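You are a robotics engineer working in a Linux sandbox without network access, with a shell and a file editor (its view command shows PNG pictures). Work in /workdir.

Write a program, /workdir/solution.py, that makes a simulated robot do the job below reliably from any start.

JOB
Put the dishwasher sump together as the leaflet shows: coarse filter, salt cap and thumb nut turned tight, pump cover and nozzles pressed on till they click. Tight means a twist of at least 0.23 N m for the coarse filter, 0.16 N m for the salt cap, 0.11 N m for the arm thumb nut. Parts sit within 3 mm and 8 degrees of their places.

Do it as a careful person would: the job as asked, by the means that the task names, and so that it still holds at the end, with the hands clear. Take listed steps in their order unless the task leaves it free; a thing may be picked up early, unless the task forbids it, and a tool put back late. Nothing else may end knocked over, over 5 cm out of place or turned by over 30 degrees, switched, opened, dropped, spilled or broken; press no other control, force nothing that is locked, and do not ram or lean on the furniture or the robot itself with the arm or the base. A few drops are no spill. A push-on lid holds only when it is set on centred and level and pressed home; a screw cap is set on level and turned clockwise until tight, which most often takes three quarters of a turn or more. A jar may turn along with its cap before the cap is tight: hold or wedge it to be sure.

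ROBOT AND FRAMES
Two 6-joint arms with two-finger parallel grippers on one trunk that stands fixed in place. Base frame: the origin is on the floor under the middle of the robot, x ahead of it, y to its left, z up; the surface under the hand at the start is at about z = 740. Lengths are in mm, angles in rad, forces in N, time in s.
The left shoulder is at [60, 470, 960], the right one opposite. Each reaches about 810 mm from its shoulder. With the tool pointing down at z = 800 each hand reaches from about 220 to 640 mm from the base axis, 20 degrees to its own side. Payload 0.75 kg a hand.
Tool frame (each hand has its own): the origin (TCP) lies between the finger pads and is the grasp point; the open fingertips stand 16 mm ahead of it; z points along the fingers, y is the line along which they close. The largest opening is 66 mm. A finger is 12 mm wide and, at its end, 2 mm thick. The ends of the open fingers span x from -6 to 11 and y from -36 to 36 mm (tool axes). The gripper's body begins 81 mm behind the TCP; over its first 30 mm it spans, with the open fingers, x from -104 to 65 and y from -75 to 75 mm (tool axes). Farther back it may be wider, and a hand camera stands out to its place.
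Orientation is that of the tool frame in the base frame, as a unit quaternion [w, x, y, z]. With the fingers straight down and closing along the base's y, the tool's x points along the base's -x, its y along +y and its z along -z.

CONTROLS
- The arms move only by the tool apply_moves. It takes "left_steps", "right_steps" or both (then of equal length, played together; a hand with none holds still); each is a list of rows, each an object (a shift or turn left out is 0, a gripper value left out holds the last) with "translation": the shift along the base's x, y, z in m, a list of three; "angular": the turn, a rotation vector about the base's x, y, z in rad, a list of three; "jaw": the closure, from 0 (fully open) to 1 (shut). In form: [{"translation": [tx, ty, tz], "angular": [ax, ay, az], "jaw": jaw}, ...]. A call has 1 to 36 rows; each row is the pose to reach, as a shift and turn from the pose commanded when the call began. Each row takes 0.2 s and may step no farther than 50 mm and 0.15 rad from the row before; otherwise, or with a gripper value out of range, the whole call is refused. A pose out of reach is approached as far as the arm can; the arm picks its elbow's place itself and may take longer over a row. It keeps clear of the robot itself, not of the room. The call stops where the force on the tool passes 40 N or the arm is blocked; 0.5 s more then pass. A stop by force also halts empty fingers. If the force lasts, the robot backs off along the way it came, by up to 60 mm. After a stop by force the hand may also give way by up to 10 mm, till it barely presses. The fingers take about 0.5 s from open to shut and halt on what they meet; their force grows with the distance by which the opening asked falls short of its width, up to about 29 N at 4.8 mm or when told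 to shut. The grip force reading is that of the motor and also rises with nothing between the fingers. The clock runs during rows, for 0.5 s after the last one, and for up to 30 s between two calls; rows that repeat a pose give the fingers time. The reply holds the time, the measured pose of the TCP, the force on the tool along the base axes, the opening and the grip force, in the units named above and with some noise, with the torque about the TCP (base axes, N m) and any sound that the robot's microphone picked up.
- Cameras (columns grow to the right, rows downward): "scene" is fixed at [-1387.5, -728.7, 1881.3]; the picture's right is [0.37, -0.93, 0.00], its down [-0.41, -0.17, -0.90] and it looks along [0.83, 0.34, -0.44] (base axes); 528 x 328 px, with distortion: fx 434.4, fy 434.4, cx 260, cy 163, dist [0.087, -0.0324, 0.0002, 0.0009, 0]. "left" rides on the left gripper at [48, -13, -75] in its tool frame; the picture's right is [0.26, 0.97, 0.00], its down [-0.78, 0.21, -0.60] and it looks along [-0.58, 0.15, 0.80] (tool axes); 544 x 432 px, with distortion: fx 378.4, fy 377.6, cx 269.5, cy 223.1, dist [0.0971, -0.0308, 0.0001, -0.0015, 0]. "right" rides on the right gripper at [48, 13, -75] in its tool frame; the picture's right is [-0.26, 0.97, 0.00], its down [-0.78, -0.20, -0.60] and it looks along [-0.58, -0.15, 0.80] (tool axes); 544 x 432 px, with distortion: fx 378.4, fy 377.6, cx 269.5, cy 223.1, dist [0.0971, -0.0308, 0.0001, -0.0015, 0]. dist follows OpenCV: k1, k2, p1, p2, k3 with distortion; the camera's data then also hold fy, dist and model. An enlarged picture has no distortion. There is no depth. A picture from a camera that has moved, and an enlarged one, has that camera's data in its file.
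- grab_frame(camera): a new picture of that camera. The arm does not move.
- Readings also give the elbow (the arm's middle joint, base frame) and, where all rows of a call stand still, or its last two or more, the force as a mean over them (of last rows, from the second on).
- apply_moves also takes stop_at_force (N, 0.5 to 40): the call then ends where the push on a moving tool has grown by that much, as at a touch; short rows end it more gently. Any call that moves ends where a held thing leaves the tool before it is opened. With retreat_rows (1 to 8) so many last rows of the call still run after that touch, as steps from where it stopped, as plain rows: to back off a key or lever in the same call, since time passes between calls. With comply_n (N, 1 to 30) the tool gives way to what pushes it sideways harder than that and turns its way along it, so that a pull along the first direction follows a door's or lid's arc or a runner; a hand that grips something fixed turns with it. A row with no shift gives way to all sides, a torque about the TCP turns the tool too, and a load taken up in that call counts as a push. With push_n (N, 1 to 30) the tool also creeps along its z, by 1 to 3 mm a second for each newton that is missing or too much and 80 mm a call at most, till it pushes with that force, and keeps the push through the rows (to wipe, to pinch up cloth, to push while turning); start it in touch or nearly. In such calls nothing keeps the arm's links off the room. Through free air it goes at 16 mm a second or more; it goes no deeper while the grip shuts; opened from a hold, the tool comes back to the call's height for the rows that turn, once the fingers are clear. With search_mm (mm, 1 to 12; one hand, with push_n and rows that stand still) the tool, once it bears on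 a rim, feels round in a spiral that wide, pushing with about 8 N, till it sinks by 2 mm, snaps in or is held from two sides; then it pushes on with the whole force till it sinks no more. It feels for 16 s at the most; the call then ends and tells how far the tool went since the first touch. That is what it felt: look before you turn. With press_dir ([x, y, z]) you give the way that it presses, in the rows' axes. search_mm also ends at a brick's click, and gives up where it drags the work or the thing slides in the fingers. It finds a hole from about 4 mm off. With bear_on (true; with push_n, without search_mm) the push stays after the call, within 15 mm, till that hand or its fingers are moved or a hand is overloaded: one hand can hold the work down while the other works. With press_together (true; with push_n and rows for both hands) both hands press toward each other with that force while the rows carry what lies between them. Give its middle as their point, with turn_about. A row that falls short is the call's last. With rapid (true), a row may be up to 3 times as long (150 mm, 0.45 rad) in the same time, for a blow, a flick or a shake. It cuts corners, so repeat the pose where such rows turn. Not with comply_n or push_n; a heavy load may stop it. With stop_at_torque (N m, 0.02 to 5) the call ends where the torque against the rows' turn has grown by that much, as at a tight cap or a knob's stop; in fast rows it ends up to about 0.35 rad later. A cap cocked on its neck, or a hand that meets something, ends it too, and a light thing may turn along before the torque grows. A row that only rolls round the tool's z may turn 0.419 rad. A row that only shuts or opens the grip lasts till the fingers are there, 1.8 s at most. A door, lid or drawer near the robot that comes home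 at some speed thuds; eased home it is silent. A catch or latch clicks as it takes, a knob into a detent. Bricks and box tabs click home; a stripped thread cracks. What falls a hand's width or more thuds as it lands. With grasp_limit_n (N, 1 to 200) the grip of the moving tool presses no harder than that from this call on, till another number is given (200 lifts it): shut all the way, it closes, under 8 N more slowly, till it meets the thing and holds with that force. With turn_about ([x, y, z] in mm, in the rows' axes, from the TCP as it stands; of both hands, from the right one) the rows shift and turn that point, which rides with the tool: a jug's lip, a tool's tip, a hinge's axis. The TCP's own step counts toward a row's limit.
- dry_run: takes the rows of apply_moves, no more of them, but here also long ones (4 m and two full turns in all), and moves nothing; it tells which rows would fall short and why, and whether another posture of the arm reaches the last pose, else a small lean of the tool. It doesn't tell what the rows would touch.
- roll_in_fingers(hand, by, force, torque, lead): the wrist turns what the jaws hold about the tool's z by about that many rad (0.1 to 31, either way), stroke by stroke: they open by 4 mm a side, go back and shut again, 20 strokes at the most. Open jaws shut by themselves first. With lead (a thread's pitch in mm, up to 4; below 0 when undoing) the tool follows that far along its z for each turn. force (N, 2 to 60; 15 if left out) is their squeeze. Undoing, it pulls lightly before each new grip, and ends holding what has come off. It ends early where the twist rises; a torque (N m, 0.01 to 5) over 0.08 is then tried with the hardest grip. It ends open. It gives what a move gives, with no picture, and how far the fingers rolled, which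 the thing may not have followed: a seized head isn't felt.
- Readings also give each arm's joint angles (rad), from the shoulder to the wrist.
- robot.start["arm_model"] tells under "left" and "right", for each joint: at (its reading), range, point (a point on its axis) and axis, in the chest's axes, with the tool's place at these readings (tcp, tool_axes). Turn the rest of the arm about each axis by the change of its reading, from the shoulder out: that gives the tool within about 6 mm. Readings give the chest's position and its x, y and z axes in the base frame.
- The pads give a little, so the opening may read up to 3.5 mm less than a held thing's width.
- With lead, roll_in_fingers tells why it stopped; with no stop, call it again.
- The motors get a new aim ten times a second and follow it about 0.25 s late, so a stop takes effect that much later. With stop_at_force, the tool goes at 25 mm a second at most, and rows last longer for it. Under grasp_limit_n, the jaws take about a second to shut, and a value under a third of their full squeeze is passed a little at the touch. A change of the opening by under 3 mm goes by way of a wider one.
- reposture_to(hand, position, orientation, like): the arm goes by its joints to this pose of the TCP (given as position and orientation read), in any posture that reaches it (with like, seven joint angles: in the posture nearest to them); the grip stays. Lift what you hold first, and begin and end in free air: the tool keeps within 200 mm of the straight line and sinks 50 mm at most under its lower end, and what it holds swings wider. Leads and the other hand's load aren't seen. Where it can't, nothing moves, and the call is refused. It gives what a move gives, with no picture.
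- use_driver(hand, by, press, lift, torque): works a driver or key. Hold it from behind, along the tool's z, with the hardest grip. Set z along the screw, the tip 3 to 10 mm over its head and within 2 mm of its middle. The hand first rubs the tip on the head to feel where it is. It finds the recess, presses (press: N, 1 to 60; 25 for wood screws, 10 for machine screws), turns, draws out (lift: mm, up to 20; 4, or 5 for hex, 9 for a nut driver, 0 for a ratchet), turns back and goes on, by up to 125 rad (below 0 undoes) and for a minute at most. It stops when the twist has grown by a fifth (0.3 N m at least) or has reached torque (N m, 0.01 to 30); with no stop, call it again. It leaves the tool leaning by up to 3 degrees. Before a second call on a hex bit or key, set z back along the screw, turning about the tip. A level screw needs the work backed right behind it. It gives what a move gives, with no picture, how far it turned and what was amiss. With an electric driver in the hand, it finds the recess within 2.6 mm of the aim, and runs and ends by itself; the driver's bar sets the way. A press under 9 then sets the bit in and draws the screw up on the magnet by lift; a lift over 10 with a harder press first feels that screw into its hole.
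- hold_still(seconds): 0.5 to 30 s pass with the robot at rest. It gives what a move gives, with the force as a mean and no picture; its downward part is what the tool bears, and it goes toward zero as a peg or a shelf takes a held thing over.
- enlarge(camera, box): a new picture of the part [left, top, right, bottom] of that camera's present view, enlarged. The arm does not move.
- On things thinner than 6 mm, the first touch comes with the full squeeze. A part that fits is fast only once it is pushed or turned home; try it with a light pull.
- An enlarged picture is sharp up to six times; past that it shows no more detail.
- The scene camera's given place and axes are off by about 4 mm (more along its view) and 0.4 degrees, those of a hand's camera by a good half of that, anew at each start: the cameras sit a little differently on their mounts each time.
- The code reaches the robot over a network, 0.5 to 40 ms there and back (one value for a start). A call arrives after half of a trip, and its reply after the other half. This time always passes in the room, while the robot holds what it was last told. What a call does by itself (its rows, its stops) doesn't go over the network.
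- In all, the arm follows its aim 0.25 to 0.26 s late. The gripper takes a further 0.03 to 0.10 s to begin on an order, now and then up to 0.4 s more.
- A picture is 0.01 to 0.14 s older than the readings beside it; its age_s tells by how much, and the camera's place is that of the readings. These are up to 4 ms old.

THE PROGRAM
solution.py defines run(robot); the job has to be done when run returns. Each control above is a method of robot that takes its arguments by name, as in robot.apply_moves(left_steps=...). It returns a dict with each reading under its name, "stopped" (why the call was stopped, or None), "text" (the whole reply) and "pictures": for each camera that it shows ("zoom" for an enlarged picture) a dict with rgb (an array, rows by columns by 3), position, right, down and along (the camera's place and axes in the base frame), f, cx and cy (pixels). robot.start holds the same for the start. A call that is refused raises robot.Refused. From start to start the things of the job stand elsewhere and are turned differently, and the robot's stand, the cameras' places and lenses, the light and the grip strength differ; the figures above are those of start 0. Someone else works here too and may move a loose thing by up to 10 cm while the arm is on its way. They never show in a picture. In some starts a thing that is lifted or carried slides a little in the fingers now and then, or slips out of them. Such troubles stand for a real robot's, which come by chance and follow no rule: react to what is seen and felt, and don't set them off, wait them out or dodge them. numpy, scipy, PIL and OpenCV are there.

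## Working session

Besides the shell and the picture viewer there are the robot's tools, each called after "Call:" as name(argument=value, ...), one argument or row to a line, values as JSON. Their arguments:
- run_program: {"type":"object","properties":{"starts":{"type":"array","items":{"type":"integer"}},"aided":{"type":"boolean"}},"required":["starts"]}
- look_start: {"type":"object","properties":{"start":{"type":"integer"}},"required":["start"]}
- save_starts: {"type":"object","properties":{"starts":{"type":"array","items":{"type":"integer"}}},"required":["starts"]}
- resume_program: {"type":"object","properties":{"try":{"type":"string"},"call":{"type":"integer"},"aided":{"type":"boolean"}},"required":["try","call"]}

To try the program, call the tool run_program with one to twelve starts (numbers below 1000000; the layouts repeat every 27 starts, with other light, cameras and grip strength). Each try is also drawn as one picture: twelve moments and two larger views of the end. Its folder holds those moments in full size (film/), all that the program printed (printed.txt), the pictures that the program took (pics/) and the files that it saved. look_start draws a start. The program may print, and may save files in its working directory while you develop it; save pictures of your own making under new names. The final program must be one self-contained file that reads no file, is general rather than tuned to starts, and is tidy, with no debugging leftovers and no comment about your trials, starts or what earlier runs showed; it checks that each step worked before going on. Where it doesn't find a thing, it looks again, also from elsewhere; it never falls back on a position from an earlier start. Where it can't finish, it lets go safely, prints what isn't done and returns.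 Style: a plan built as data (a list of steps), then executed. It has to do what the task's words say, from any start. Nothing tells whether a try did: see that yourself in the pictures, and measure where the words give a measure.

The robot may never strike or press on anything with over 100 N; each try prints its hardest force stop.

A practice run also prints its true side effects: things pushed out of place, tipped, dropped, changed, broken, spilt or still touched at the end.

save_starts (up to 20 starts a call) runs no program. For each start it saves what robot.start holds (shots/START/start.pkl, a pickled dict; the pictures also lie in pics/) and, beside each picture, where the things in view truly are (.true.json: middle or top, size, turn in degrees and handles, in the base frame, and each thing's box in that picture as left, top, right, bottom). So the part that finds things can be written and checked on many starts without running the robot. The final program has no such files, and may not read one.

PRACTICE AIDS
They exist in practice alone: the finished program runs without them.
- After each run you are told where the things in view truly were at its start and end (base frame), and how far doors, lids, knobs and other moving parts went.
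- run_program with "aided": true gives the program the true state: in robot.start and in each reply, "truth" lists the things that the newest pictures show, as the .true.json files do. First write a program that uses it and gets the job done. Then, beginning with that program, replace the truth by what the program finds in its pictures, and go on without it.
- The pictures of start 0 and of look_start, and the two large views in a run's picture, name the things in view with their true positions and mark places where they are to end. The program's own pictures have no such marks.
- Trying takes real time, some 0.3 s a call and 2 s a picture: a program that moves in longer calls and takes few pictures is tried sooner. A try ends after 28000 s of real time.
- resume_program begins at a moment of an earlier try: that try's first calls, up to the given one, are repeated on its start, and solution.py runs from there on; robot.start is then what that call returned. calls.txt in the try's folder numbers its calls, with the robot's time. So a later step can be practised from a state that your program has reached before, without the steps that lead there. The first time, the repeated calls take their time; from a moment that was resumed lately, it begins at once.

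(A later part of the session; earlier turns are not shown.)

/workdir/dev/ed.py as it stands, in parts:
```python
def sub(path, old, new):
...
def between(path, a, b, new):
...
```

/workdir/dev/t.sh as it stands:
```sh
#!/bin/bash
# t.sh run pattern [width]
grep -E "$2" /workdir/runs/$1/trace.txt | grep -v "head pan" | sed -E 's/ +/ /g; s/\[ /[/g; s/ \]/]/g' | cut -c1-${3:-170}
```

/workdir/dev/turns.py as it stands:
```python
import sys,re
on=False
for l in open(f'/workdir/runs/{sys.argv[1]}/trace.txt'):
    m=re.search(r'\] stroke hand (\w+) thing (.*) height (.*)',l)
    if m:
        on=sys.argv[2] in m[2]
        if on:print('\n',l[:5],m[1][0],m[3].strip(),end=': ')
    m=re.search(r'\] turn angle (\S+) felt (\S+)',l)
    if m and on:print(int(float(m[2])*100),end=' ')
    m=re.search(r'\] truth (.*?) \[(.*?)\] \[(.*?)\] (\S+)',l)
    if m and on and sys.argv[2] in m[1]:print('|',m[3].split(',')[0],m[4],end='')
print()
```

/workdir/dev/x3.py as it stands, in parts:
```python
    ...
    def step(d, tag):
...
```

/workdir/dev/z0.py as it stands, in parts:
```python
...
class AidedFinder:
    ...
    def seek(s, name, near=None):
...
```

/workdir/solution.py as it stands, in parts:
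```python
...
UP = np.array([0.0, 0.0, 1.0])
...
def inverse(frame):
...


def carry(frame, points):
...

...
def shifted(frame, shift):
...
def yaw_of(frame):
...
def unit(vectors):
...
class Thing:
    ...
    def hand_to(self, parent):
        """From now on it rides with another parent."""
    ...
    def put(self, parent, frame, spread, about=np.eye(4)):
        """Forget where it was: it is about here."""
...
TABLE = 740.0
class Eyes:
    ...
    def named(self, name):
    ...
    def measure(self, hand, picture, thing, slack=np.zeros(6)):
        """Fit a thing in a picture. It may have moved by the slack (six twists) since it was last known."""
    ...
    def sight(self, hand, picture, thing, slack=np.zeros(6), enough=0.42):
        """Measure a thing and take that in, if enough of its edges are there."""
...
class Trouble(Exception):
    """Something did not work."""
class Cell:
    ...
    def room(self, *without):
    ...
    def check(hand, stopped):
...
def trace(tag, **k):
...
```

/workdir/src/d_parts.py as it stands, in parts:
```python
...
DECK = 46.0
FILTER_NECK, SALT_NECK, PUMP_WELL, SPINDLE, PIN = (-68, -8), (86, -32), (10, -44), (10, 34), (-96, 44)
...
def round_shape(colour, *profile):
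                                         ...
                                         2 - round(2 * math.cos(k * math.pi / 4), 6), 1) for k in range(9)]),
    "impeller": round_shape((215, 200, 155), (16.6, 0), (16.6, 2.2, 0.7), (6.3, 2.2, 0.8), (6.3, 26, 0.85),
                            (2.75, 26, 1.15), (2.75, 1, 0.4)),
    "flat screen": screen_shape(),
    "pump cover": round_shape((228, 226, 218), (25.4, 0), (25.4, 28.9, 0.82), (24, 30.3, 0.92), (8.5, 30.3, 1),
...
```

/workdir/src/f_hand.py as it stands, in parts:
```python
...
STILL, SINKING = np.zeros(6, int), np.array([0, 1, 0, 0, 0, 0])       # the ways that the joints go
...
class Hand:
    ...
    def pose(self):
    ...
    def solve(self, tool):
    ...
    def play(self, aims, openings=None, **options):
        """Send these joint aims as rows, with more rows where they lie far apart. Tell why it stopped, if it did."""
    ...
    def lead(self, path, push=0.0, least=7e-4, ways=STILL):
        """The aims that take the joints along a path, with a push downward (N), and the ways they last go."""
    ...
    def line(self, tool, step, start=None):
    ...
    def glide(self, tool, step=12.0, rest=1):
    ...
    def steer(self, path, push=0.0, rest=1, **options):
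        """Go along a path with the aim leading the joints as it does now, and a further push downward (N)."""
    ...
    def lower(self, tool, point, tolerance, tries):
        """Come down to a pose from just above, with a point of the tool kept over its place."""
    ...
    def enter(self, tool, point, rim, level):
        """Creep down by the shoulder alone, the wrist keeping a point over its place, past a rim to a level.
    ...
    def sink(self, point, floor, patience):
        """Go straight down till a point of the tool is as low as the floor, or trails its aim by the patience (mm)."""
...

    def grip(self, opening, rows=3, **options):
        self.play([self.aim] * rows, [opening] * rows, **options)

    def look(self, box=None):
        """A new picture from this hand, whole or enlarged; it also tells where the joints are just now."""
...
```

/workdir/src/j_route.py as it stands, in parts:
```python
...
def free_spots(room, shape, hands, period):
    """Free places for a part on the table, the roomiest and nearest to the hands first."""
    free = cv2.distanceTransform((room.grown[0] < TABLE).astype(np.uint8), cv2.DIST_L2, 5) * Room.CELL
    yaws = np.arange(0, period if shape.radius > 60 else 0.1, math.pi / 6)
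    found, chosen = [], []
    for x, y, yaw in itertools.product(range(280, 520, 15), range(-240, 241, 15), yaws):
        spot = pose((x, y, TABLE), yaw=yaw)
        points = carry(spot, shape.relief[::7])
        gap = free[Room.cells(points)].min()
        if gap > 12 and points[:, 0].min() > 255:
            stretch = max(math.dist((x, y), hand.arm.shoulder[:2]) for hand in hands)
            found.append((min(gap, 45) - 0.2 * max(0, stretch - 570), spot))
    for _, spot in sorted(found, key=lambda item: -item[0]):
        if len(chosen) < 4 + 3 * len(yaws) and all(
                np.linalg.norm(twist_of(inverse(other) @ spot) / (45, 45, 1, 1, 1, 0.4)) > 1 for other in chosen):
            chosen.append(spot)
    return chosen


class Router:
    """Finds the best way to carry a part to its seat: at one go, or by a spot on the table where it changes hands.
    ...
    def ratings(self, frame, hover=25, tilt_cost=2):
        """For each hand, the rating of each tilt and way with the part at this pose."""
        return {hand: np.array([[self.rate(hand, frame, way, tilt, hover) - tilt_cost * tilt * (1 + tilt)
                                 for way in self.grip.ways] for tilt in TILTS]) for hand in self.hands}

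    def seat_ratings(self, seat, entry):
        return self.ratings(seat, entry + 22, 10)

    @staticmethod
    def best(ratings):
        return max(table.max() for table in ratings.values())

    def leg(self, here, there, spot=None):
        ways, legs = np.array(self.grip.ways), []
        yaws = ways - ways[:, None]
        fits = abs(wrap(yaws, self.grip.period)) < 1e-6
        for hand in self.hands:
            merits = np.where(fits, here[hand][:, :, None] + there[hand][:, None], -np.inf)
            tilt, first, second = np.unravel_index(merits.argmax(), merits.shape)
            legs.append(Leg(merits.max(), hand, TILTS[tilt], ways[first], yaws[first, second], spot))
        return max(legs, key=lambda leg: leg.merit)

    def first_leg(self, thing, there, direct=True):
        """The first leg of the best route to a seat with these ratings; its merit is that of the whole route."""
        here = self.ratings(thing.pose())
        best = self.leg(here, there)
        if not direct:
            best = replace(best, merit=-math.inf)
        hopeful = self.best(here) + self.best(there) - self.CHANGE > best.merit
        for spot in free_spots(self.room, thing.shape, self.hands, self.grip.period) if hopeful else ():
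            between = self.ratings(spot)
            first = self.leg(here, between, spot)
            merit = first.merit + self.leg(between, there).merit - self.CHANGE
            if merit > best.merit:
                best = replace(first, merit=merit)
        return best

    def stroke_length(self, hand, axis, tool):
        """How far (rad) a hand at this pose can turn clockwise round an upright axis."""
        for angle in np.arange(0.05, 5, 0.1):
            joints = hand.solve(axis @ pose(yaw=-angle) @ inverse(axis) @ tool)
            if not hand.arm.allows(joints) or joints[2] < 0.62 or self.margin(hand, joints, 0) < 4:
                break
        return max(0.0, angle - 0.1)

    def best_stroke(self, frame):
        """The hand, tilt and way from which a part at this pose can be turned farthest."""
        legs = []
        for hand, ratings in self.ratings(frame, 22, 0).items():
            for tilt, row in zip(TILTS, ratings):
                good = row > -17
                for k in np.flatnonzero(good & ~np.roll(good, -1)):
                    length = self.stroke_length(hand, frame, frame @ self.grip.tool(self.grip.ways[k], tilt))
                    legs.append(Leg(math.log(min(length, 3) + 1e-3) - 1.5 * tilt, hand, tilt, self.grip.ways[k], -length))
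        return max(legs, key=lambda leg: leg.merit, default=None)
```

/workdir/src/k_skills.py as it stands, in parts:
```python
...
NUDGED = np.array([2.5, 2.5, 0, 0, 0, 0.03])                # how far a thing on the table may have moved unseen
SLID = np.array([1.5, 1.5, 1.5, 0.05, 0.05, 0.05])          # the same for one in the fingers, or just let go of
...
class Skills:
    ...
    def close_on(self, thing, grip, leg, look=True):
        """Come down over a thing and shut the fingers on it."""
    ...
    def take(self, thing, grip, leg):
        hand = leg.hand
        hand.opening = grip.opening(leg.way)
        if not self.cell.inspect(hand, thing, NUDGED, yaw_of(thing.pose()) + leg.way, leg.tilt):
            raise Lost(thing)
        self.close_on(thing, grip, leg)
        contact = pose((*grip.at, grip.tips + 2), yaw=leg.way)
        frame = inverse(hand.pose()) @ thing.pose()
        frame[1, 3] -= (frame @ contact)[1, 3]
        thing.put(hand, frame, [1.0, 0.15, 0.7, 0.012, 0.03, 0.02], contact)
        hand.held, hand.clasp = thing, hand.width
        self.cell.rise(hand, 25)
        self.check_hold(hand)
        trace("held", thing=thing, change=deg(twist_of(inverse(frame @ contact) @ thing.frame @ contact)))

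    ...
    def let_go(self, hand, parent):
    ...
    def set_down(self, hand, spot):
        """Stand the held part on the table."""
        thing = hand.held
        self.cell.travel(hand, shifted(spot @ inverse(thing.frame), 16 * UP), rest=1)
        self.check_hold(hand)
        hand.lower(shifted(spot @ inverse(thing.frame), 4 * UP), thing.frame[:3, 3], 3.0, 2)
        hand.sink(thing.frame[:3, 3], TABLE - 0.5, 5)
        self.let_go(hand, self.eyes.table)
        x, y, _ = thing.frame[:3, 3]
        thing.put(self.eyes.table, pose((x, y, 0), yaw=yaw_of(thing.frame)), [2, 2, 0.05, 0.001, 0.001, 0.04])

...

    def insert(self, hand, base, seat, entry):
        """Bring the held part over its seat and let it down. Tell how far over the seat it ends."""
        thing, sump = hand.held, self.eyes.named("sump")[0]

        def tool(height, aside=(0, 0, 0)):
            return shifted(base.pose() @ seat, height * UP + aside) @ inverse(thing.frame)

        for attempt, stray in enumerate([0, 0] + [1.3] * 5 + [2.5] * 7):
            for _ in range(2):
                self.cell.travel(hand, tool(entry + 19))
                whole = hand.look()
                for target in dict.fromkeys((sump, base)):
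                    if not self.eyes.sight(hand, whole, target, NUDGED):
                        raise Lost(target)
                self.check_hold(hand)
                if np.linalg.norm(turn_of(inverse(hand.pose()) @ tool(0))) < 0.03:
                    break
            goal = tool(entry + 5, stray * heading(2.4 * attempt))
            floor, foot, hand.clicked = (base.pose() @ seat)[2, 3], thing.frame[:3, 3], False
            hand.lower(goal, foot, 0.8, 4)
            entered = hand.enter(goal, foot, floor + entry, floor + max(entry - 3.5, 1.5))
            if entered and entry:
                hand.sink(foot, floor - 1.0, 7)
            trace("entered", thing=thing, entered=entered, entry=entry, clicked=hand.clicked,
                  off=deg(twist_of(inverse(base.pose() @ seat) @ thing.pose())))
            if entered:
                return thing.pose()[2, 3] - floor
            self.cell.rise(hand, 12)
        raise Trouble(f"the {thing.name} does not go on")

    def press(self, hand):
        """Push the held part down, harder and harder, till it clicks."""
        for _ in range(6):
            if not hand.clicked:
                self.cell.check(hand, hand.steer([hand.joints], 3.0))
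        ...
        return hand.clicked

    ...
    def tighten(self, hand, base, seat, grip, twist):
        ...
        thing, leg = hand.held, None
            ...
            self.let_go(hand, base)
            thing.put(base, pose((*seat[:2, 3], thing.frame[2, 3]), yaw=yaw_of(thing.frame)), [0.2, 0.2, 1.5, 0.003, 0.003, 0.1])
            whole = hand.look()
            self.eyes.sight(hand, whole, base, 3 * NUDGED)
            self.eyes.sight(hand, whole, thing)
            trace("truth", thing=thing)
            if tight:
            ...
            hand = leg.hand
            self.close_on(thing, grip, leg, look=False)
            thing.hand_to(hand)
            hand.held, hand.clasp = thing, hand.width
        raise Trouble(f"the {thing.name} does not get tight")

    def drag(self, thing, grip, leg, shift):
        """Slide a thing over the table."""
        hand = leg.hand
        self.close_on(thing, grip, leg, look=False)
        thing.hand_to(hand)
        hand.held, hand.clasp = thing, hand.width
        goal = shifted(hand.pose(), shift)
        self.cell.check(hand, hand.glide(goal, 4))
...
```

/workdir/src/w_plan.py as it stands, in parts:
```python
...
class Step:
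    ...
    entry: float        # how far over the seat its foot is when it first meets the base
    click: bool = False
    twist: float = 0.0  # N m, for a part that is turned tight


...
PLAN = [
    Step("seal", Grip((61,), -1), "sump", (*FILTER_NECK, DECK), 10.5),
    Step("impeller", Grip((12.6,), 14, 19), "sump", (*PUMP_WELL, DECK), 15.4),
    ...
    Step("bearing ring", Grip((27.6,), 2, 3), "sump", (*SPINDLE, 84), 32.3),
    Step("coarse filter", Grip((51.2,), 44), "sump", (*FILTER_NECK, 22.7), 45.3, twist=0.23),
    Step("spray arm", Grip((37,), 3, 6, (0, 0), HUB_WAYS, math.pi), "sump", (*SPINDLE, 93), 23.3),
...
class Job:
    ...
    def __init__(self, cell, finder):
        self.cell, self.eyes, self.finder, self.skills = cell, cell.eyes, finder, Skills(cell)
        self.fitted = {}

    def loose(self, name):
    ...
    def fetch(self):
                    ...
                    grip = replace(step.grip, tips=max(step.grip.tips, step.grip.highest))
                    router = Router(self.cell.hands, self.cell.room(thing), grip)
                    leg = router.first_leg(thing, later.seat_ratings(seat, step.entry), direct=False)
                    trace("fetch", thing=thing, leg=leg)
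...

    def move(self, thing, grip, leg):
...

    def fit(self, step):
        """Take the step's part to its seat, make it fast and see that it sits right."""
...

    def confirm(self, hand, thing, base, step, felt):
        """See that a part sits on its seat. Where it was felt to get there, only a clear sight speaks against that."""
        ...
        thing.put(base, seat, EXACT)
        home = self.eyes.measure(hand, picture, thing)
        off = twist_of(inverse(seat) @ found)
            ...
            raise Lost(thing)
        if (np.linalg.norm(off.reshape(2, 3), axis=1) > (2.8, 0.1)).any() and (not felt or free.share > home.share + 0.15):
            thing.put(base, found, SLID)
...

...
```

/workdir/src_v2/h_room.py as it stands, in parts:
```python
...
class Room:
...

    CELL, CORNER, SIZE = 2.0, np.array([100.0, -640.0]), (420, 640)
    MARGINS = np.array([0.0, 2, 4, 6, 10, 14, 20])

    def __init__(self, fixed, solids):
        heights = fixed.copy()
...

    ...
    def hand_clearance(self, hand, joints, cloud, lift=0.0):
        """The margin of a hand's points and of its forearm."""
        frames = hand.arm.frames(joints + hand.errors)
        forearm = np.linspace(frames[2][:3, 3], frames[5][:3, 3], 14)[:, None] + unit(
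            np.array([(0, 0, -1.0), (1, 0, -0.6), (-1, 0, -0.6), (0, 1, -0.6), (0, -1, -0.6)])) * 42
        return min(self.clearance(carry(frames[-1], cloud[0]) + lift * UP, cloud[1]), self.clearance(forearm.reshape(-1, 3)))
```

View /workdir/m.png

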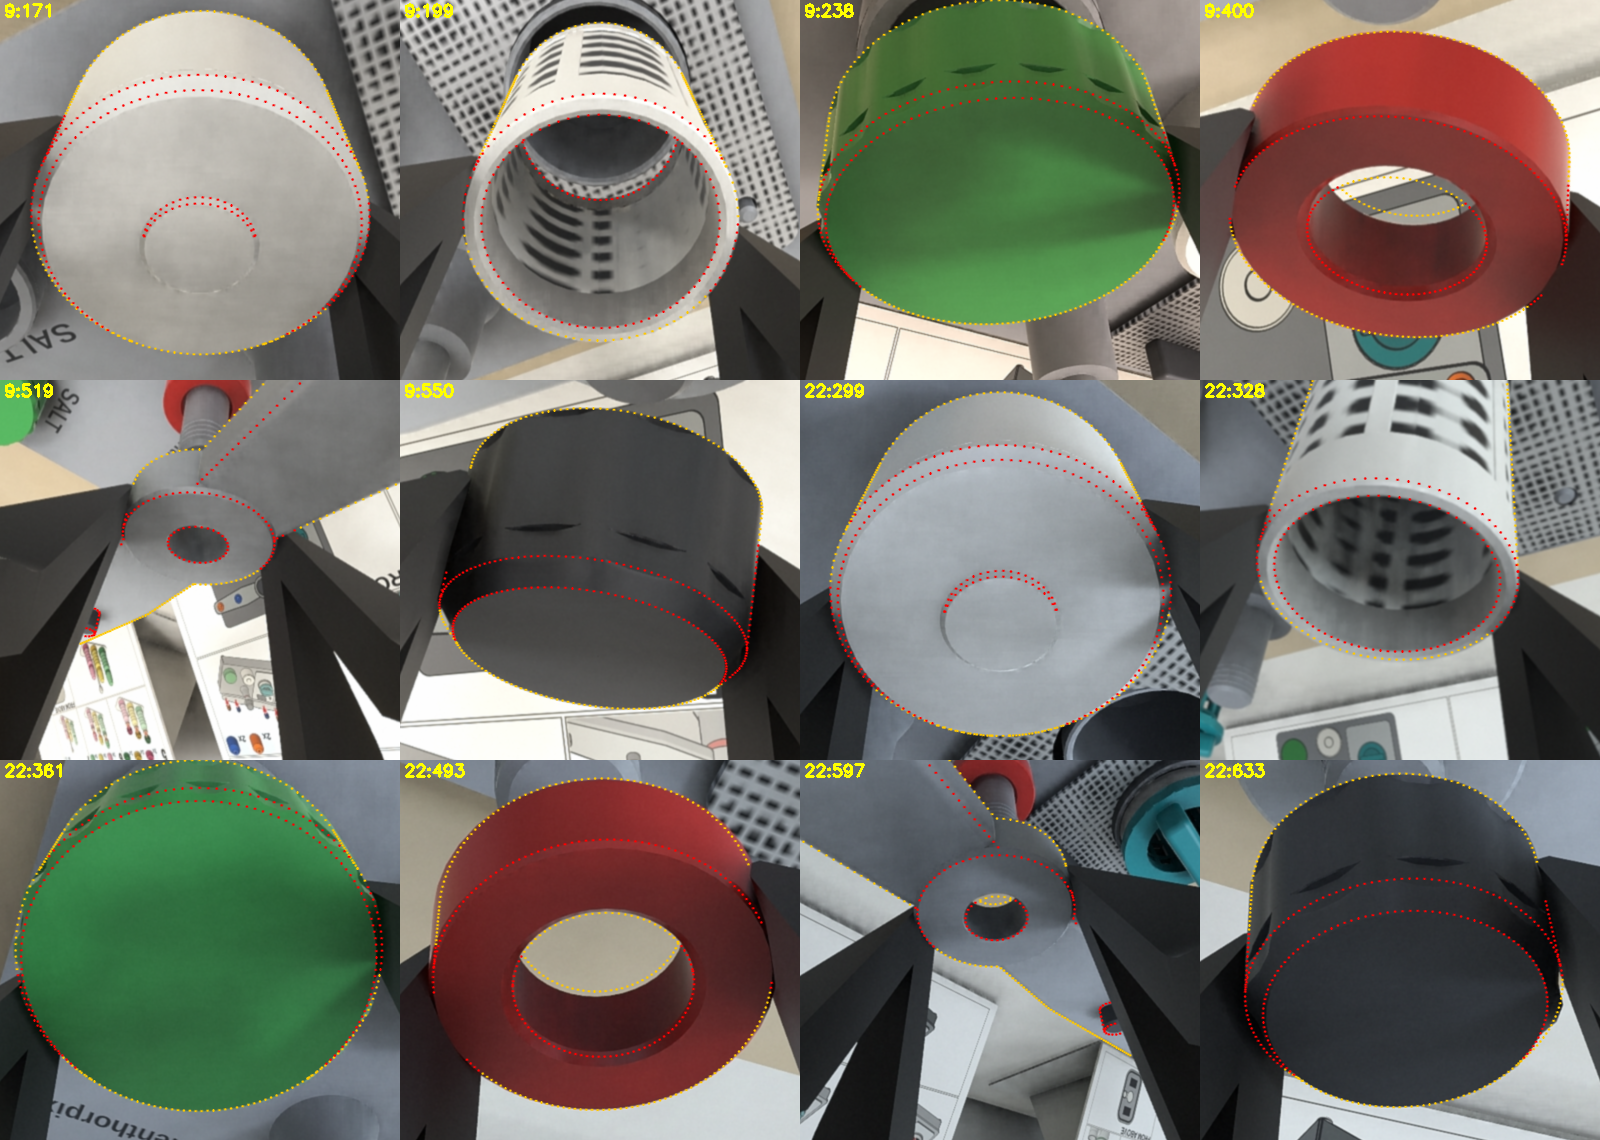

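```bash
cd /workdir && python3 - <<'EOF'
exec(open('/workdir/dev/ed.py').read())
between('src/d_parts.py','    "impeller": round_shape','    "flat screen"','''    "impeller": round_shape((215, 200, 155), (16.6, 0), (16.6, 2.2, 0.9), (6.3, 2.2, 0.9), (6.3, 26, 0.9),
                            (2.75, 26, 0.9), (2.75, 1, 0.4)),
''')
sub('src/h_room.py','''        """The margin of a hand's points and of its forearm."""
        frames = hand.arm.frames(joints + hand.errors)
        forearm = np.linspace(frames[2][:3, 3], frames[5][:3, 3], 14)[:, None] + unit(
            np.array([(0, 0, -1.0), (1, 0, -0.6), (-1, 0, -0.6), (0, 1, -0.6), (0, -1, -0.6)])) * 42
''','''        """The margin of a hand's points and of its forearm, which must also keep off the trunk."""
        frames = hand.arm.frames(joints + hand.errors)
        bone = np.vstack([np.linspace(frames[2][:3, 3], frames[4][:3, 3], 11), frames[5][:3, 3]])
        if (abs(bone[:, :2]) < self.TRUNK).all(1).any():
            return -20.0
        forearm = bone[:, None] + 42 * unit(np.array([(0, 0, -1.0), (1, 0, -0.6), (-1, 0, -0.6), (0, 1, -0.6), (0, -1, -0.6)]))
''')
sub('src/h_room.py',"    MARGINS = np.array([0.0, 2, 4, 6, 10, 14, 20])\n","    MARGINS = np.array([0.0, 2, 4, 6, 10, 14, 20])\n    TRUNK = (203, 190)\n")
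sub('src/j_route.py',"range(280, 520, 15)","range(295, 520, 15)")
sub('src/j_route.py',"points[:, 0].min() > 255","points[:, 0].min() > 270")
sub('src/k_skills.py','''        """Stand the held part on the table."""''','''        """Stand the held part on the table, without pressing: a light part would spring away."""''')
sub('src/k_skills.py','''        hand.lower(shifted(spot @ inverse(thing.frame), 4 * UP), thing.frame[:3, 3], 3.0, 2)
        hand.sink(thing.frame[:3, 3], TABLE - 0.5, 5)
''','''        goal = shifted(spot @ inverse(thing.frame), 6 * UP)
        hand.lower(goal, thing.frame[:3, 3], 3.0, 2)
        hand.enter(goal, thing.frame[:3, 3], TABLE, TABLE + 1.8)
''')
sub('src/k_skills.py',"def insert(self, hand, base, seat, entry):","def insert(self, hand, base, seat, entry, leeway):")
sub('src/k_skills.py','''            if entered:
                return thing.pose()[2, 3] - floor
''','''            over = thing.pose()[2, 3] - floor
            if entered and (over < leeway or attempt > 2):
                return over
''')
sub('src/k_skills.py','''            floor, foot, hand.clicked = (base.pose() @ seat)[2, 3], thing.frame[:3, 3], False
''','''            floor, foot = (base.pose() @ seat)[2, 3], thing.frame[:3, 3]
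''')
sub('src/k_skills.py',"        hand.held, hand.clasp = thing, hand.width\n        self.cell.rise(hand, 25)","        hand.hold(thing)\n        self.cell.rise(hand, 25)")
sub('src/k_skills.py','''        self.close_on(thing, grip, leg, look=False)
        thing.hand_to(hand)
        hand.held, hand.clasp = thing, hand.width
        goal = shifted(hand.pose(), shift)
        self.cell.check(hand, hand.glide(goal, 4))
        for _ in range(4):
            miss = (goal[:3, 3] - hand.pose()[:3, 3]) * (1, 1, 0)
            trace("drag", miss=miss, F=hand.force, lag=np.degrees(hand.aim - hand.joints))
            if miss @ unit(shift) < 3:
                break
            self.cell.check(hand, hand.steer(hand.line(shifted(hand.pose(), 0.8 * miss), 4)))
''','''        self.close_on(thing, grip, leg, look=False)
        hand.hold(thing)
        goal = shifted(hand.pose(), shift)
        stopped = hand.glide(goal, 4)
        for _ in range(4):
            miss = (goal[:3, 3] - hand.pose()[:3, 3]) * (1, 1, 0)
            trace("drag", miss=miss, F=hand.force, lag=np.degrees(hand.aim - hand.joints))
            if stopped or miss @ unit(shift) < 3:
                break
            stopped = hand.steer(hand.line(shifted(hand.pose(), 0.8 * miss), 4))
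''')
between('src/k_skills.py','    def press(','    def drag(','''    @staticmethod
    def press(hand):
        """Push the held part down, harder and harder, till it clicks."""
        for _ in range(7):
            if hand.clicked or hand.steer([hand.joints], 3.0):
                break
            trace("press", clicked=hand.clicked, force=hand.force, z=hand.held.pose()[2, 3])
        return hand.clicked

    @staticmethod
    def stroke(hand, axis, length, twist, felt):
        """Turn the held part clockwise about an upright axis, adding to the twists felt. Tell whether it got tight."""
        start, ways = inverse(axis) @ hand.pose(), SINKING
        for angle in np.linspace(0, length, max(4, int(length / 0.2)) + 1)[1:]:
            joints = hand.solve(axis @ pose((0, 0, -0.4 * angle), yaw=-angle) @ start)
            if not np.isfinite(joints).all():
                break
            aims, ways = hand.lead([joints], 2.0, 0.006, ways)
            if hand.play(aims[1:]):
                break
            along = hand.pose()[:3, 2]
            felt.append(hand.torque @ along / along[2])
            trace("turn", angle=math.degrees(angle), felt=felt[-1])
            rise = np.subtract(felt[-3:], np.median([0] * 5 + felt[:-3]))
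            if angle > 0.35 and len(rise) == 3 and rise.mean() > twist + 0.09 and rise.min() > 0.7 * twist:
                return True
        return False

    def tighten(self, thing, base, grip, twist):
        """Turn a part, stroke by stroke, till it is felt to be tight in two strokes running. Tell the last hand."""
        router, middle = Router(self.cell.hands, self.cell.room(thing), grip), (inverse(base.pose()) @ thing.pose())[:2, 3]
        felt, tight = {hand: [] for hand in self.cell.hands}, 0
        for _ in range(32):
            hand = thing.parent
            if hand is base:
                leg = router.best_stroke(thing.pose())
                if leg is None:
                    break
                hand, length = leg.hand, -leg.yaw
                self.close_on(thing, grip, leg, look=False)
                hand.hold(thing)
            else:
                length = router.stroke_length(hand, pose(thing.pose()[:3, 3]), hand.pose())
            axis = pose(thing.pose()[:3, 3])
            trace("stroke", hand=hand, thing=thing, height=axis[2, 3] - TABLE)
            tight = tight + 1 if self.stroke(hand, axis, max(length, 0.3), twist, felt[hand]) else 0
            self.let_go(hand, base)
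            thing.put(base, pose((*middle, thing.frame[2, 3]), yaw=yaw_of(thing.frame)), [0.4, 0.4, 1.5, 0.003, 0.003, 0.1])
            whole = hand.look()
            self.eyes.sight(hand, whole, base, NUDGED)
            if self.eyes.sight(hand, whole, thing):
                middle = thing.frame[:2, 3]
            trace("truth", thing=thing)
            if tight == 2:
                return hand
        raise Trouble(f"the {thing.name} does not get tight")

''')
sub('src/k_skills.py',"def tighten(self, thing, base, grip, twist):","def tighten(self, thing, base, middle, grip, twist):")
sub('src/k_skills.py',"        router, middle = Router(self.cell.hands, self.cell.room(thing), grip), (inverse(base.pose()) @ thing.pose())[:2, 3]\n","        router = Router(self.cell.hands, self.cell.room(thing), grip)\n")
sub('src/k_skills.py',"            if self.eyes.sight(hand, whole, thing):\n                middle = thing.frame[:2, 3]\n","            self.eyes.sight(hand, whole, thing)\n")
sub('src/k_skills.py',"            axis = pose(thing.pose()[:3, 3])\n","            axis = pose((*carry(base.pose(), (*middle, 0))[:2], thing.pose()[2, 3]))\n")
sub('src/k_skills.py',"[0.4, 0.4, 1.5, 0.003, 0.003, 0.1]","[0.2, 0.2, 1.5, 0.003, 0.003, 0.1]")
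sub('src/f_hand.py','''    def grip(self''','''    def hold(self, thing):
        """Count a thing as held from now on."""
        if thing.parent is not self:
            thing.hand_to(self)
        self.held, self.clasp, self.clicked = thing, self.width, False

    def grip(self''')
sub('src/w_plan.py',"    click: bool = False\n","    leeway: float = 2   # how far over the seat it may come to a halt\n    click: bool = False\n")
sub('src/w_plan.py',"(*FILTER_NECK, DECK), 10.5)","(*FILTER_NECK, DECK), 10.5, leeway=3.5)")
sub('src/w_plan.py',"(*FILTER_NECK, 22.7), 45.3,","(*FILTER_NECK, 26.2), 41.8,")
between('src/w_plan.py','    def fit(self','    def confirm(','''    def bring(self, step, base):
        """Take the step's part, by way of the table if need be. Tell the part and how it is to be turned on its seat."""
        for _ in range(3):
            if not self.loose(step.part):
                self.finder.seek(step.part)
            options = []
            for thing in self.loose(step.part):
                router = Router(self.cell.hands, self.cell.room(thing), step.grip)
                options.append((router.first_leg(thing, router.seat_ratings(base.pose() @ pose(step.seat), step.entry)), thing))
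            leg, thing = max(options, key=lambda option: option[0].merit)
            trace("route", thing=thing, leg=leg)
            if leg.merit < 2 * Router.HOPELESS:
                break
            if leg.spot is None:
                self.skills.take(thing, step.grip, leg)
                return thing, leg.yaw
            self.move(thing, step.grip, leg)
        raise Trouble(f"no hand can bring the {step.part} to its place")

    def fit(self, step):
        """Set the step's part on its seat, make it fast and see that it sits right."""
        base, = self.eyes.named(step.base)
        thing, felt = self.threaded.get(step), True
        if thing not in self.eyes.things:
            thing, yaw = self.bring(step, base)
            hand = thing.parent
            over = self.skills.insert(hand, base, pose(step.seat, yaw=yaw), step.entry, step.entry if step.click else step.leeway)
            felt = self.skills.press(hand) if step.click else over < 2 or step.twist > 0
        if step.twist:
            self.threaded[step] = thing
            hand = self.skills.tighten(thing, base, step.seat[:2], step.grip, step.twist)
        else:
            self.skills.let_go(hand, base)
        if step.click and not felt:
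            raise Trouble(f"the {step.part} did not click")
        self.confirm(hand, thing, base, step, felt)
        self.fitted[step] = thing

''')
sub('src/w_plan.py',"        self.fitted = {}\n","        self.fitted, self.threaded = {}, {}\n")
sub('src/w_plan.py',"home = self.eyes.measure(hand, picture, thing)","home = self.eyes.measure(hand, picture, thing, SLID / 4)")
sub('src/w_plan.py',"free.share > home.share + 0.15)","free.share > max(0.8, home.share + 0.2))")
EOF
sed -i 's/tries=2/tries=3/' dev/z0.py; ./mk.sh dev/views.py dev/z0.py; python3 -m pyflakes solution.py 2>/dev/null | head
```

```text
(no output)
```

Call:
run_program(
  starts=[31,39,7,10,20],
  aided=true,
)

```text
start 31: the program ran to its end; ended at 1381 s after 992 calls; force stops 0; side effects: none; picture: runs/030_start31/film.png
truly, at the start (base frame, mm): dishwasher sump middle [523.0, 4.0, 798.0], turned -98.0 degrees; sump seal middle [397.0, 222.0, 751.0], turned -95.0 degrees; flat screen middle [545.0, 195.0, 750.0], turned -90.0 degrees; fine filter middle [316.0, 213.0, 769.0], turned 26.0 degrees; pump impeller middle [322.0, -172.0, 753.0], turned -132.0 degrees; bearing ring middle [455.0, -164.0, 744.0], turned 150.0 degrees; spray arm middle [310.0, -5.0, 750.0], turned -90.0 degrees; coarse filter middle [594.0, -283.0, 773.0], turned -10.0 degrees; pump cover middle [484.0, -234.0, 756.0], turned -27.0 degrees; salt cap middle [370.0, -249.0, 750.0], turned -108.0 degrees; blue nozzle middle [494.0, 280.0, 747.0], turned -138.0 degrees; orange nozzle middle [304.0, 153.0, 749.0], turned -47.0 degrees; blue nozzle middle [384.0, -6.0, 747.0], turned -108.0 degrees; orange nozzle middle [371.0, 43.0, 749.0], turned -26.0 degrees; yellow baby bottle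 middle [400.0, -355.0, 796.0], turned -90.0 degrees; green baby bottle middle [485.0, -355.0, 796.0], turned -90.0 degrees
truly, at the end (base frame, mm): dishwasher sump middle [517.0, -3.0, 798.0], turned -99.0 degrees; flat screen middle [528.0, 64.0, 800.0], turned -99.0 degrees; bearing ring middle [549.0, -18.0, 828.0], turned 144.0 degrees; spray arm middle [549.0, -18.0, 842.0], turned -99.0 degrees; coarse filter middle [520.0, 65.0, 795.0], turned 157.0 degrees; pump cover middle [472.0, -6.0, 802.0], turned 1.0 degrees; salt cap middle [471.0, -83.0, 798.0], turned -108.0 degrees; arm thumb nut middle [548.0, -18.0, 855.0], turned -88.0 degrees; blue nozzle middle [296.0, 19.0, 747.0], turned -1.0 degrees; blue nozzle middle [539.0, -77.0, 853.0], turned -122.0 degrees; outlet pipe middle [310.0, 355.0, 777.0], turned -90.0 degrees; dip tube middle [395.0, 397.0, 774.0], turned -90.0 degrees; upturned half bowl middle [460.0, 535.0, 793.0], turned -90.0 degrees; trap cup middle [393.0, 317.0, 764.0], turned -90.0 degrees; yellow baby bottle middle [400.0, -355.0, 796.0], turned -90.0 degrees; trap body middle [485.0, 361.0, 777.0], turned -90.0 degrees
failed blue nozzle

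start 39: the program ran to its end; ended at 1445 s after 1065 calls; force stops 0; side effects: none; picture: runs/030_start39/film.png
truly, at the start (base frame, mm): dishwasher sump middle [575.0, 85.0, 798.0], turned -90.0 degrees; sump seal middle [417.0, 320.0, 751.0], turned -63.0 degrees; flat screen middle [634.0, 285.0, 750.0], turned -75.0 degrees; fine filter middle [440.0, 40.0, 769.0], turned -25.0 degrees; pump impeller middle [557.0, -101.0, 753.0], turned -85.0 degrees; bearing ring middle [324.0, -76.0, 744.0], turned -175.0 degrees; spray arm middle [369.0, 126.0, 750.0], turned -92.0 degrees; coarse filter middle [648.0, -165.0, 773.0], turned 75.0 degrees; pump cover middle [530.0, -171.0, 756.0], turned 179.0 degrees; salt cap middle [445.0, -130.0, 750.0], turned -90.0 degrees; arm thumb nut middle [305.0, 86.0, 749.0], turned -79.0 degrees; blue nozzle middle [412.0, -42.0, 747.0], turned 143.0 degrees; orange nozzle middle [675.0, 181.0, 749.0], turned -166.0 degrees; blue nozzle middle [503.0, -106.0, 747.0], turned 161.0 degrees; orange nozzle middle [359.0, -198.0, 749.0], turned -72.0 degrees; yellow baby bottle middle [450.0, -255.0, 796.0], turned -90.0 degrees
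truly, at the end (base frame, mm): dishwasher sump middle [545.0, 96.0, 798.0], turned -93.0 degrees; flat screen middle [548.0, 163.0, 800.0], turned -92.0 degrees; fine filter middle [540.0, 164.0, 779.0], turned -3.0 degrees; spray arm middle [579.0, 84.0, 842.0], turned -98.0 degrees; coarse filter middle [540.0, 164.0, 795.0], turned -11.0 degrees; pump cover middle [500.0, 88.0, 802.0], turned -29.0 degrees; salt cap middle [509.0, 11.0, 798.0], turned -63.0 degrees; arm thumb nut middle [578.0, 84.0, 855.0], turned -41.0 degrees; blue nozzle middle [346.0, -15.0, 747.0], turned 120.0 degrees; outlet pipe middle [360.0, 455.0, 777.0], turned -90.0 degrees; trap cup middle [443.0, 417.0, 764.0], turned -90.0 degrees; dip tube middle [445.0, 497.0, 774.0], turned -90.0 degrees; bottle teat middle [365.0, -386.0, 758.0], turned -90.0 degrees; vent insert middle [365.0, -475.0, 749.0], turned -90.0 degrees; bottle teat middle [365.0, -318.0, 758.0], turned -90.0 degrees; vent insert middle [365.0, -541.0, 749.0], turned -90.0 degrees
failed blue nozzle

start 7: the program ran to its end; ended at 1432 s after 1053 calls; force stops 0; side effects: none; picture: runs/030_start7/film.png
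truly, at the start (base frame, mm): dishwasher sump middle [532.0, 83.0, 798.0], turned -96.0 degrees; sump seal middle [402.0, 296.0, 751.0], turned -74.0 degrees; flat screen middle [564.0, 273.0, 750.0], turned -87.0 degrees; fine filter middle [309.0, 368.0, 769.0], turned 157.0 degrees; pump impeller middle [395.0, -84.0, 753.0], turned -96.0 degrees; bearing ring middle [320.0, -71.0, 744.0], turned 74.0 degrees; spray arm middle [280.0, 196.0, 750.0], turned -79.0 degrees; coarse filter middle [662.0, -181.0, 773.0], turned 68.0 degrees; pump cover middle [398.0, -182.0, 756.0], turned -155.0 degrees; salt cap middle [383.0, 56.0, 750.0], turned -139.0 degrees; arm thumb nut middle [380.0, -20.0, 749.0], turned -53.0 degrees; blue nozzle middle [404.0, 216.0, 747.0], turned -77.0 degrees; orange nozzle middle [476.0, -79.0, 749.0], turned -148.0 degrees; blue nozzle middle [568.0, -97.0, 747.0], turned -88.0 degrees; orange nozzle middle [301.0, -183.0, 749.0], turned -68.0 degrees; trap cup middle [393.0, 417.0, 764.0], turned -90.0 degrees
truly, at the end (base frame, mm): dishwasher sump middle [529.0, 77.0, 798.0], turned -101.0 degrees; flat screen middle [543.0, 144.0, 800.0], turned -101.0 degrees; fine filter middle [535.0, 145.0, 779.0], turned 140.0 degrees; bearing ring middle [561.0, 61.0, 828.0], turned 5.0 degrees; spray arm middle [561.0, 61.0, 842.0], turned -152.0 degrees; coarse filter middle [535.0, 146.0, 795.0], turned -48.0 degrees; pump cover middle [484.0, 76.0, 802.0], turned -1.0 degrees; salt cap middle [481.0, -1.0, 798.0], turned -141.0 degrees; arm thumb nut middle [561.0, 61.0, 855.0], turned -27.0 degrees; blue nozzle middle [296.0, 197.0, 747.0], turned -80.0 degrees; outlet pipe middle [310.0, 455.0, 777.0], turned -90.0 degrees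; trap cup middle [393.0, 417.0, 764.0], turned -90.0 degrees; dip tube middle [395.0, 497.0, 774.0], turned -90.0 degrees; bottle teat middle [315.0, -386.0, 758.0], turned -90.0 degrees; vent insert middle [315.0, -475.0, 749.0], turned -90.0 degrees; trap body middle [485.0, 461.0, 777.0], turned -90.0 degrees
failed blue nozzle

start 10: the program ran to its end; ended at 1392 s after 1049 calls; force stops 0; side effects: none; picture: runs/030_start10/film.png
truly, at the start (base frame, mm): dishwasher sump middle [525.0, -165.0, 798.0], turned -90.0 degrees; sump seal middle [402.0, 69.0, 751.0], turned -93.0 degrees; flat screen middle [576.0, 55.0, 750.0], turned 105.0 degrees; fine filter middle [279.0, 110.0, 769.0], turned 27.0 degrees; pump impeller middle [408.0, -162.0, 753.0], turned 130.0 degrees; bearing ring middle [419.0, -222.0, 744.0], turned 178.0 degrees; spray arm middle [290.0, -112.0, 750.0], turned -86.0 degrees; coarse filter middle [604.0, -404.0, 773.0], turned -12.0 degrees; pump cover middle [438.0, -399.0, 756.0], turned -56.0 degrees; salt cap middle [327.0, -349.0, 750.0], turned 73.0 degrees; arm thumb nut middle [529.0, -339.0, 749.0], turned 150.0 degrees; orange nozzle middle [456.0, -325.0, 749.0], turned 171.0 degrees; seal rest middle [402.0, 69.0, 744.0], turned -93.0 degrees; trap cup middle [393.0, 167.0, 764.0], turned -90.0 degrees; outlet pipe middle [310.0, 205.0, 777.0], turned -90.0 degrees; yellow baby bottle middle [400.0, -505.0, 796.0], turned -90.0 degrees
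truly, at the end (base frame, mm): dishwasher sump middle [511.0, -184.0, 798.0], turned -91.0 degrees; sump seal middle [504.0, -116.0, 788.0], turned -97.0 degrees; flat screen middle [512.0, -116.0, 800.0], turned -90.0 degrees; fine filter middle [503.0, -116.0, 779.0], turned 8.0 degrees; pump impeller middle [467.0, -193.0, 799.0], turned 160.0 degrees; spray arm middle [545.0, -194.0, 842.0], turned -81.0 degrees; coarse filter middle [504.0, -116.0, 795.0], turned -117.0 degrees; pump cover middle [467.0, -193.0, 802.0], turned -81.0 degrees; salt cap middle [478.0, -269.0, 798.0], turned 70.0 degrees; arm thumb nut middle [545.0, -194.0, 855.0], turned 117.0 degrees; blue nozzle middle [555.0, -253.0, 853.0], turned 139.0 degrees; orange nozzle middle [293.0, -56.0, 749.0], turned 80.0 degrees; orange nozzle middle [456.0, -325.0, 749.0], turned 171.0 degrees; yellow baby bottle middle [400.0, -505.0, 796.0], turned -90.0 degrees; bottle teat middle [315.0, -500.0, 758.0], turned -90.0 degrees; green baby bottle middle [485.0, -505.0, 796.0], turned -90.0 degrees
failed orange nozzle

start 20: the program ran to its end; ended at 212 s after 126 calls; force stops 3, the hardest at 40 N; side effects: none; picture: runs/030_start20/film.png
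truly, at the start (base frame, mm): dishwasher sump middle [636.0, -64.0, 798.0], turned -93.0 degrees; sump seal middle [468.0, 166.0, 751.0], turned -89.0 degrees; flat screen middle [657.0, 152.0, 750.0], turned 110.0 degrees; fine filter middle [385.0, 204.0, 769.0], turned -26.0 degrees; pump impeller middle [739.0, -356.0, 753.0], turned -86.0 degrees; bearing ring middle [677.0, -222.0, 744.0], turned -160.0 degrees; spray arm middle [410.0, -55.0, 750.0], turned -90.0 degrees; coarse filter middle [671.0, -322.0, 773.0], turned 88.0 degrees; pump cover middle [544.0, -286.0, 756.0], turned -65.0 degrees; salt cap middle [422.0, -297.0, 750.0], turned 66.0 degrees; arm thumb nut middle [345.0, -58.0, 749.0], turned -43.0 degrees; blue nozzle middle [503.0, -131.0, 747.0], turned 179.0 degrees; orange nozzle middle [485.0, 106.0, 749.0], turned 28.0 degrees; blue nozzle middle [457.0, -35.0, 747.0], turned -96.0 degrees; orange nozzle middle [516.0, -203.0, 749.0], turned -147.0 degrees; outlet pipe middle [410.0, 305.0, 777.0], turned -90.0 degrees
truly, at the end (base frame, mm): dishwasher sump middle [597.0, -42.0, 798.0], turned -94.0 degrees; sump seal middle [594.0, 27.0, 788.0], turned 145.0 degrees; flat screen middle [657.0, 152.0, 750.0], turned 110.0 degrees; fine filter middle [385.0, 204.0, 769.0], turned -26.0 degrees; pump impeller middle [739.0, -356.0, 753.0], turned -86.0 degrees; bearing ring middle [677.0, -222.0, 744.0], turned -160.0 degrees; spray arm middle [410.0, -55.0, 750.0], turned -90.0 degrees; coarse filter middle [671.0, -322.0, 773.0], turned 88.0 degrees; pump cover middle [544.0, -286.0, 756.0], turned -65.0 degrees; salt cap middle [422.0, -297.0, 750.0], turned 66.0 degrees; orange nozzle middle [485.0, 106.0, 749.0], turned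 28.0 degrees; blue nozzle middle [457.0, -35.0, 747.0], turned -96.0 degrees; orange nozzle middle [516.0, -203.0, 749.0], turned -147.0 degrees; outlet pipe middle [410.0, 305.0, 777.0], turned -90.0 degrees; yellow baby bottle middle [500.0, -405.0, 796.0], turned -90.0 degrees; bottle teat middle [415.0, -400.0, 758.0], turned -90.0 degrees
failed impeller
```

```bash
cd /workdir; for s in 31 39 7 10 20; do echo == $s; dev/t.sh 030_start$s '\] (TROUBLE|STOPPED|TEXT|entered.*(d False e|nozzle))' 125 | sed 's/thing //; s/entered //; s/entered //; s/entry.*clicked//; s/TROUBLE what//'| head -14; done; python3 dev/turns.py 030_start7 nut | tail -4;  python3 dev/turns.py 030_start31 nut | tail -4
```

```text
== 31
[201]  the salt cap is not where it was
[512] spray arm False  False off [-1.15 -0.04 22.78 0.21 -0.22 -0.48]
[905] blue nozzle True  False off [-1.19 3.06 -0.48 0.52 0.12 0.32]
[927]  the sump is not where it was
[954]  the sump is not where it was
[979]  the sump is not where it was
== 39
[624]  the spray arm is not where it was
[1008]  the sump is not where it was
[1031]  the sump is not where it was
[1053]  the sump is not where it was
== 7
[101] impeller False  False off [0.04 -0.25 16.44 0.05 -0.05 0.21]
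[114] impeller False  False off [0.04 -0.62 15.95 -0.48 0.56 -0.03]
[126] impeller False  False off [1.03 -0.1 16.4 -0. -0.05 0.12]
[138] impeller False  False off [0.39 0.47 15.71 -0.07 0.43 -0.08]
[993]  the sump is not where it was
[1017]  the sump is not where it was
[1041]  the sump is not where it was
== 10
[909] blue nozzle True  True off [-1.74 -1.79 -1.22 0.22 -0.07 -0.42]
[936] blue nozzle False  False off [1.24 -0.35 5.55 -0.43 0.33 -0.25]
[953] blue nozzle False  False off [0.18 0.03 5.57 0.36 0.62 -0.12]
[971] blue nozzle True  True off [2.23 -0.66 -1.17 -0.99 -0.06 -0.]
[990]  the sump is not where it was
[1014]  the sump is not where it was
[1037]  the sump is not where it was
== 20
[102] STOPPED stopped in row 4 (right hand): the force on the tool passed its limit at 40 N (the readings are from after the 
[103]  the fingers did not get down round the impeller
[112] STOPPED stopped in row 4 (right hand): the force on the tool passed its limit at 40 N (the readings are from after the 
[113]  the fingers did not get down round the impeller
[122] STOPPED stopped in row 4 (right hand): the force on the tool passed its limit at 40 N (the readings are from after the 
[123]  the fingers did not get down round the impeller
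 [924] l 106.35: 3 -6 2 6 4 9 4 -2 | 847.0 68.00
 [942] l 103.14: 4 8 13 5 6 9 12 21 | 847.0 -27.00
 [960] l 103.58: 48 34 | 847.0 -27.00
 [971] l 105.54: 48 33 | 847.0 -27.00| 847.0 -27.00
 [828] r 108.41: -16 2 -6 -1 -18 -5 1 0 | 848.0 40.00
 [847] r 106.79: -15 -9 -2 -5 -8 -16 -16 | 847.0 -51.00
 [862] r 106.30: -3 7 41 30 | 847.0 -88.00
 [874] r 104.88: 42 22 | 847.0 -88.00| 847.0 -88.00
```

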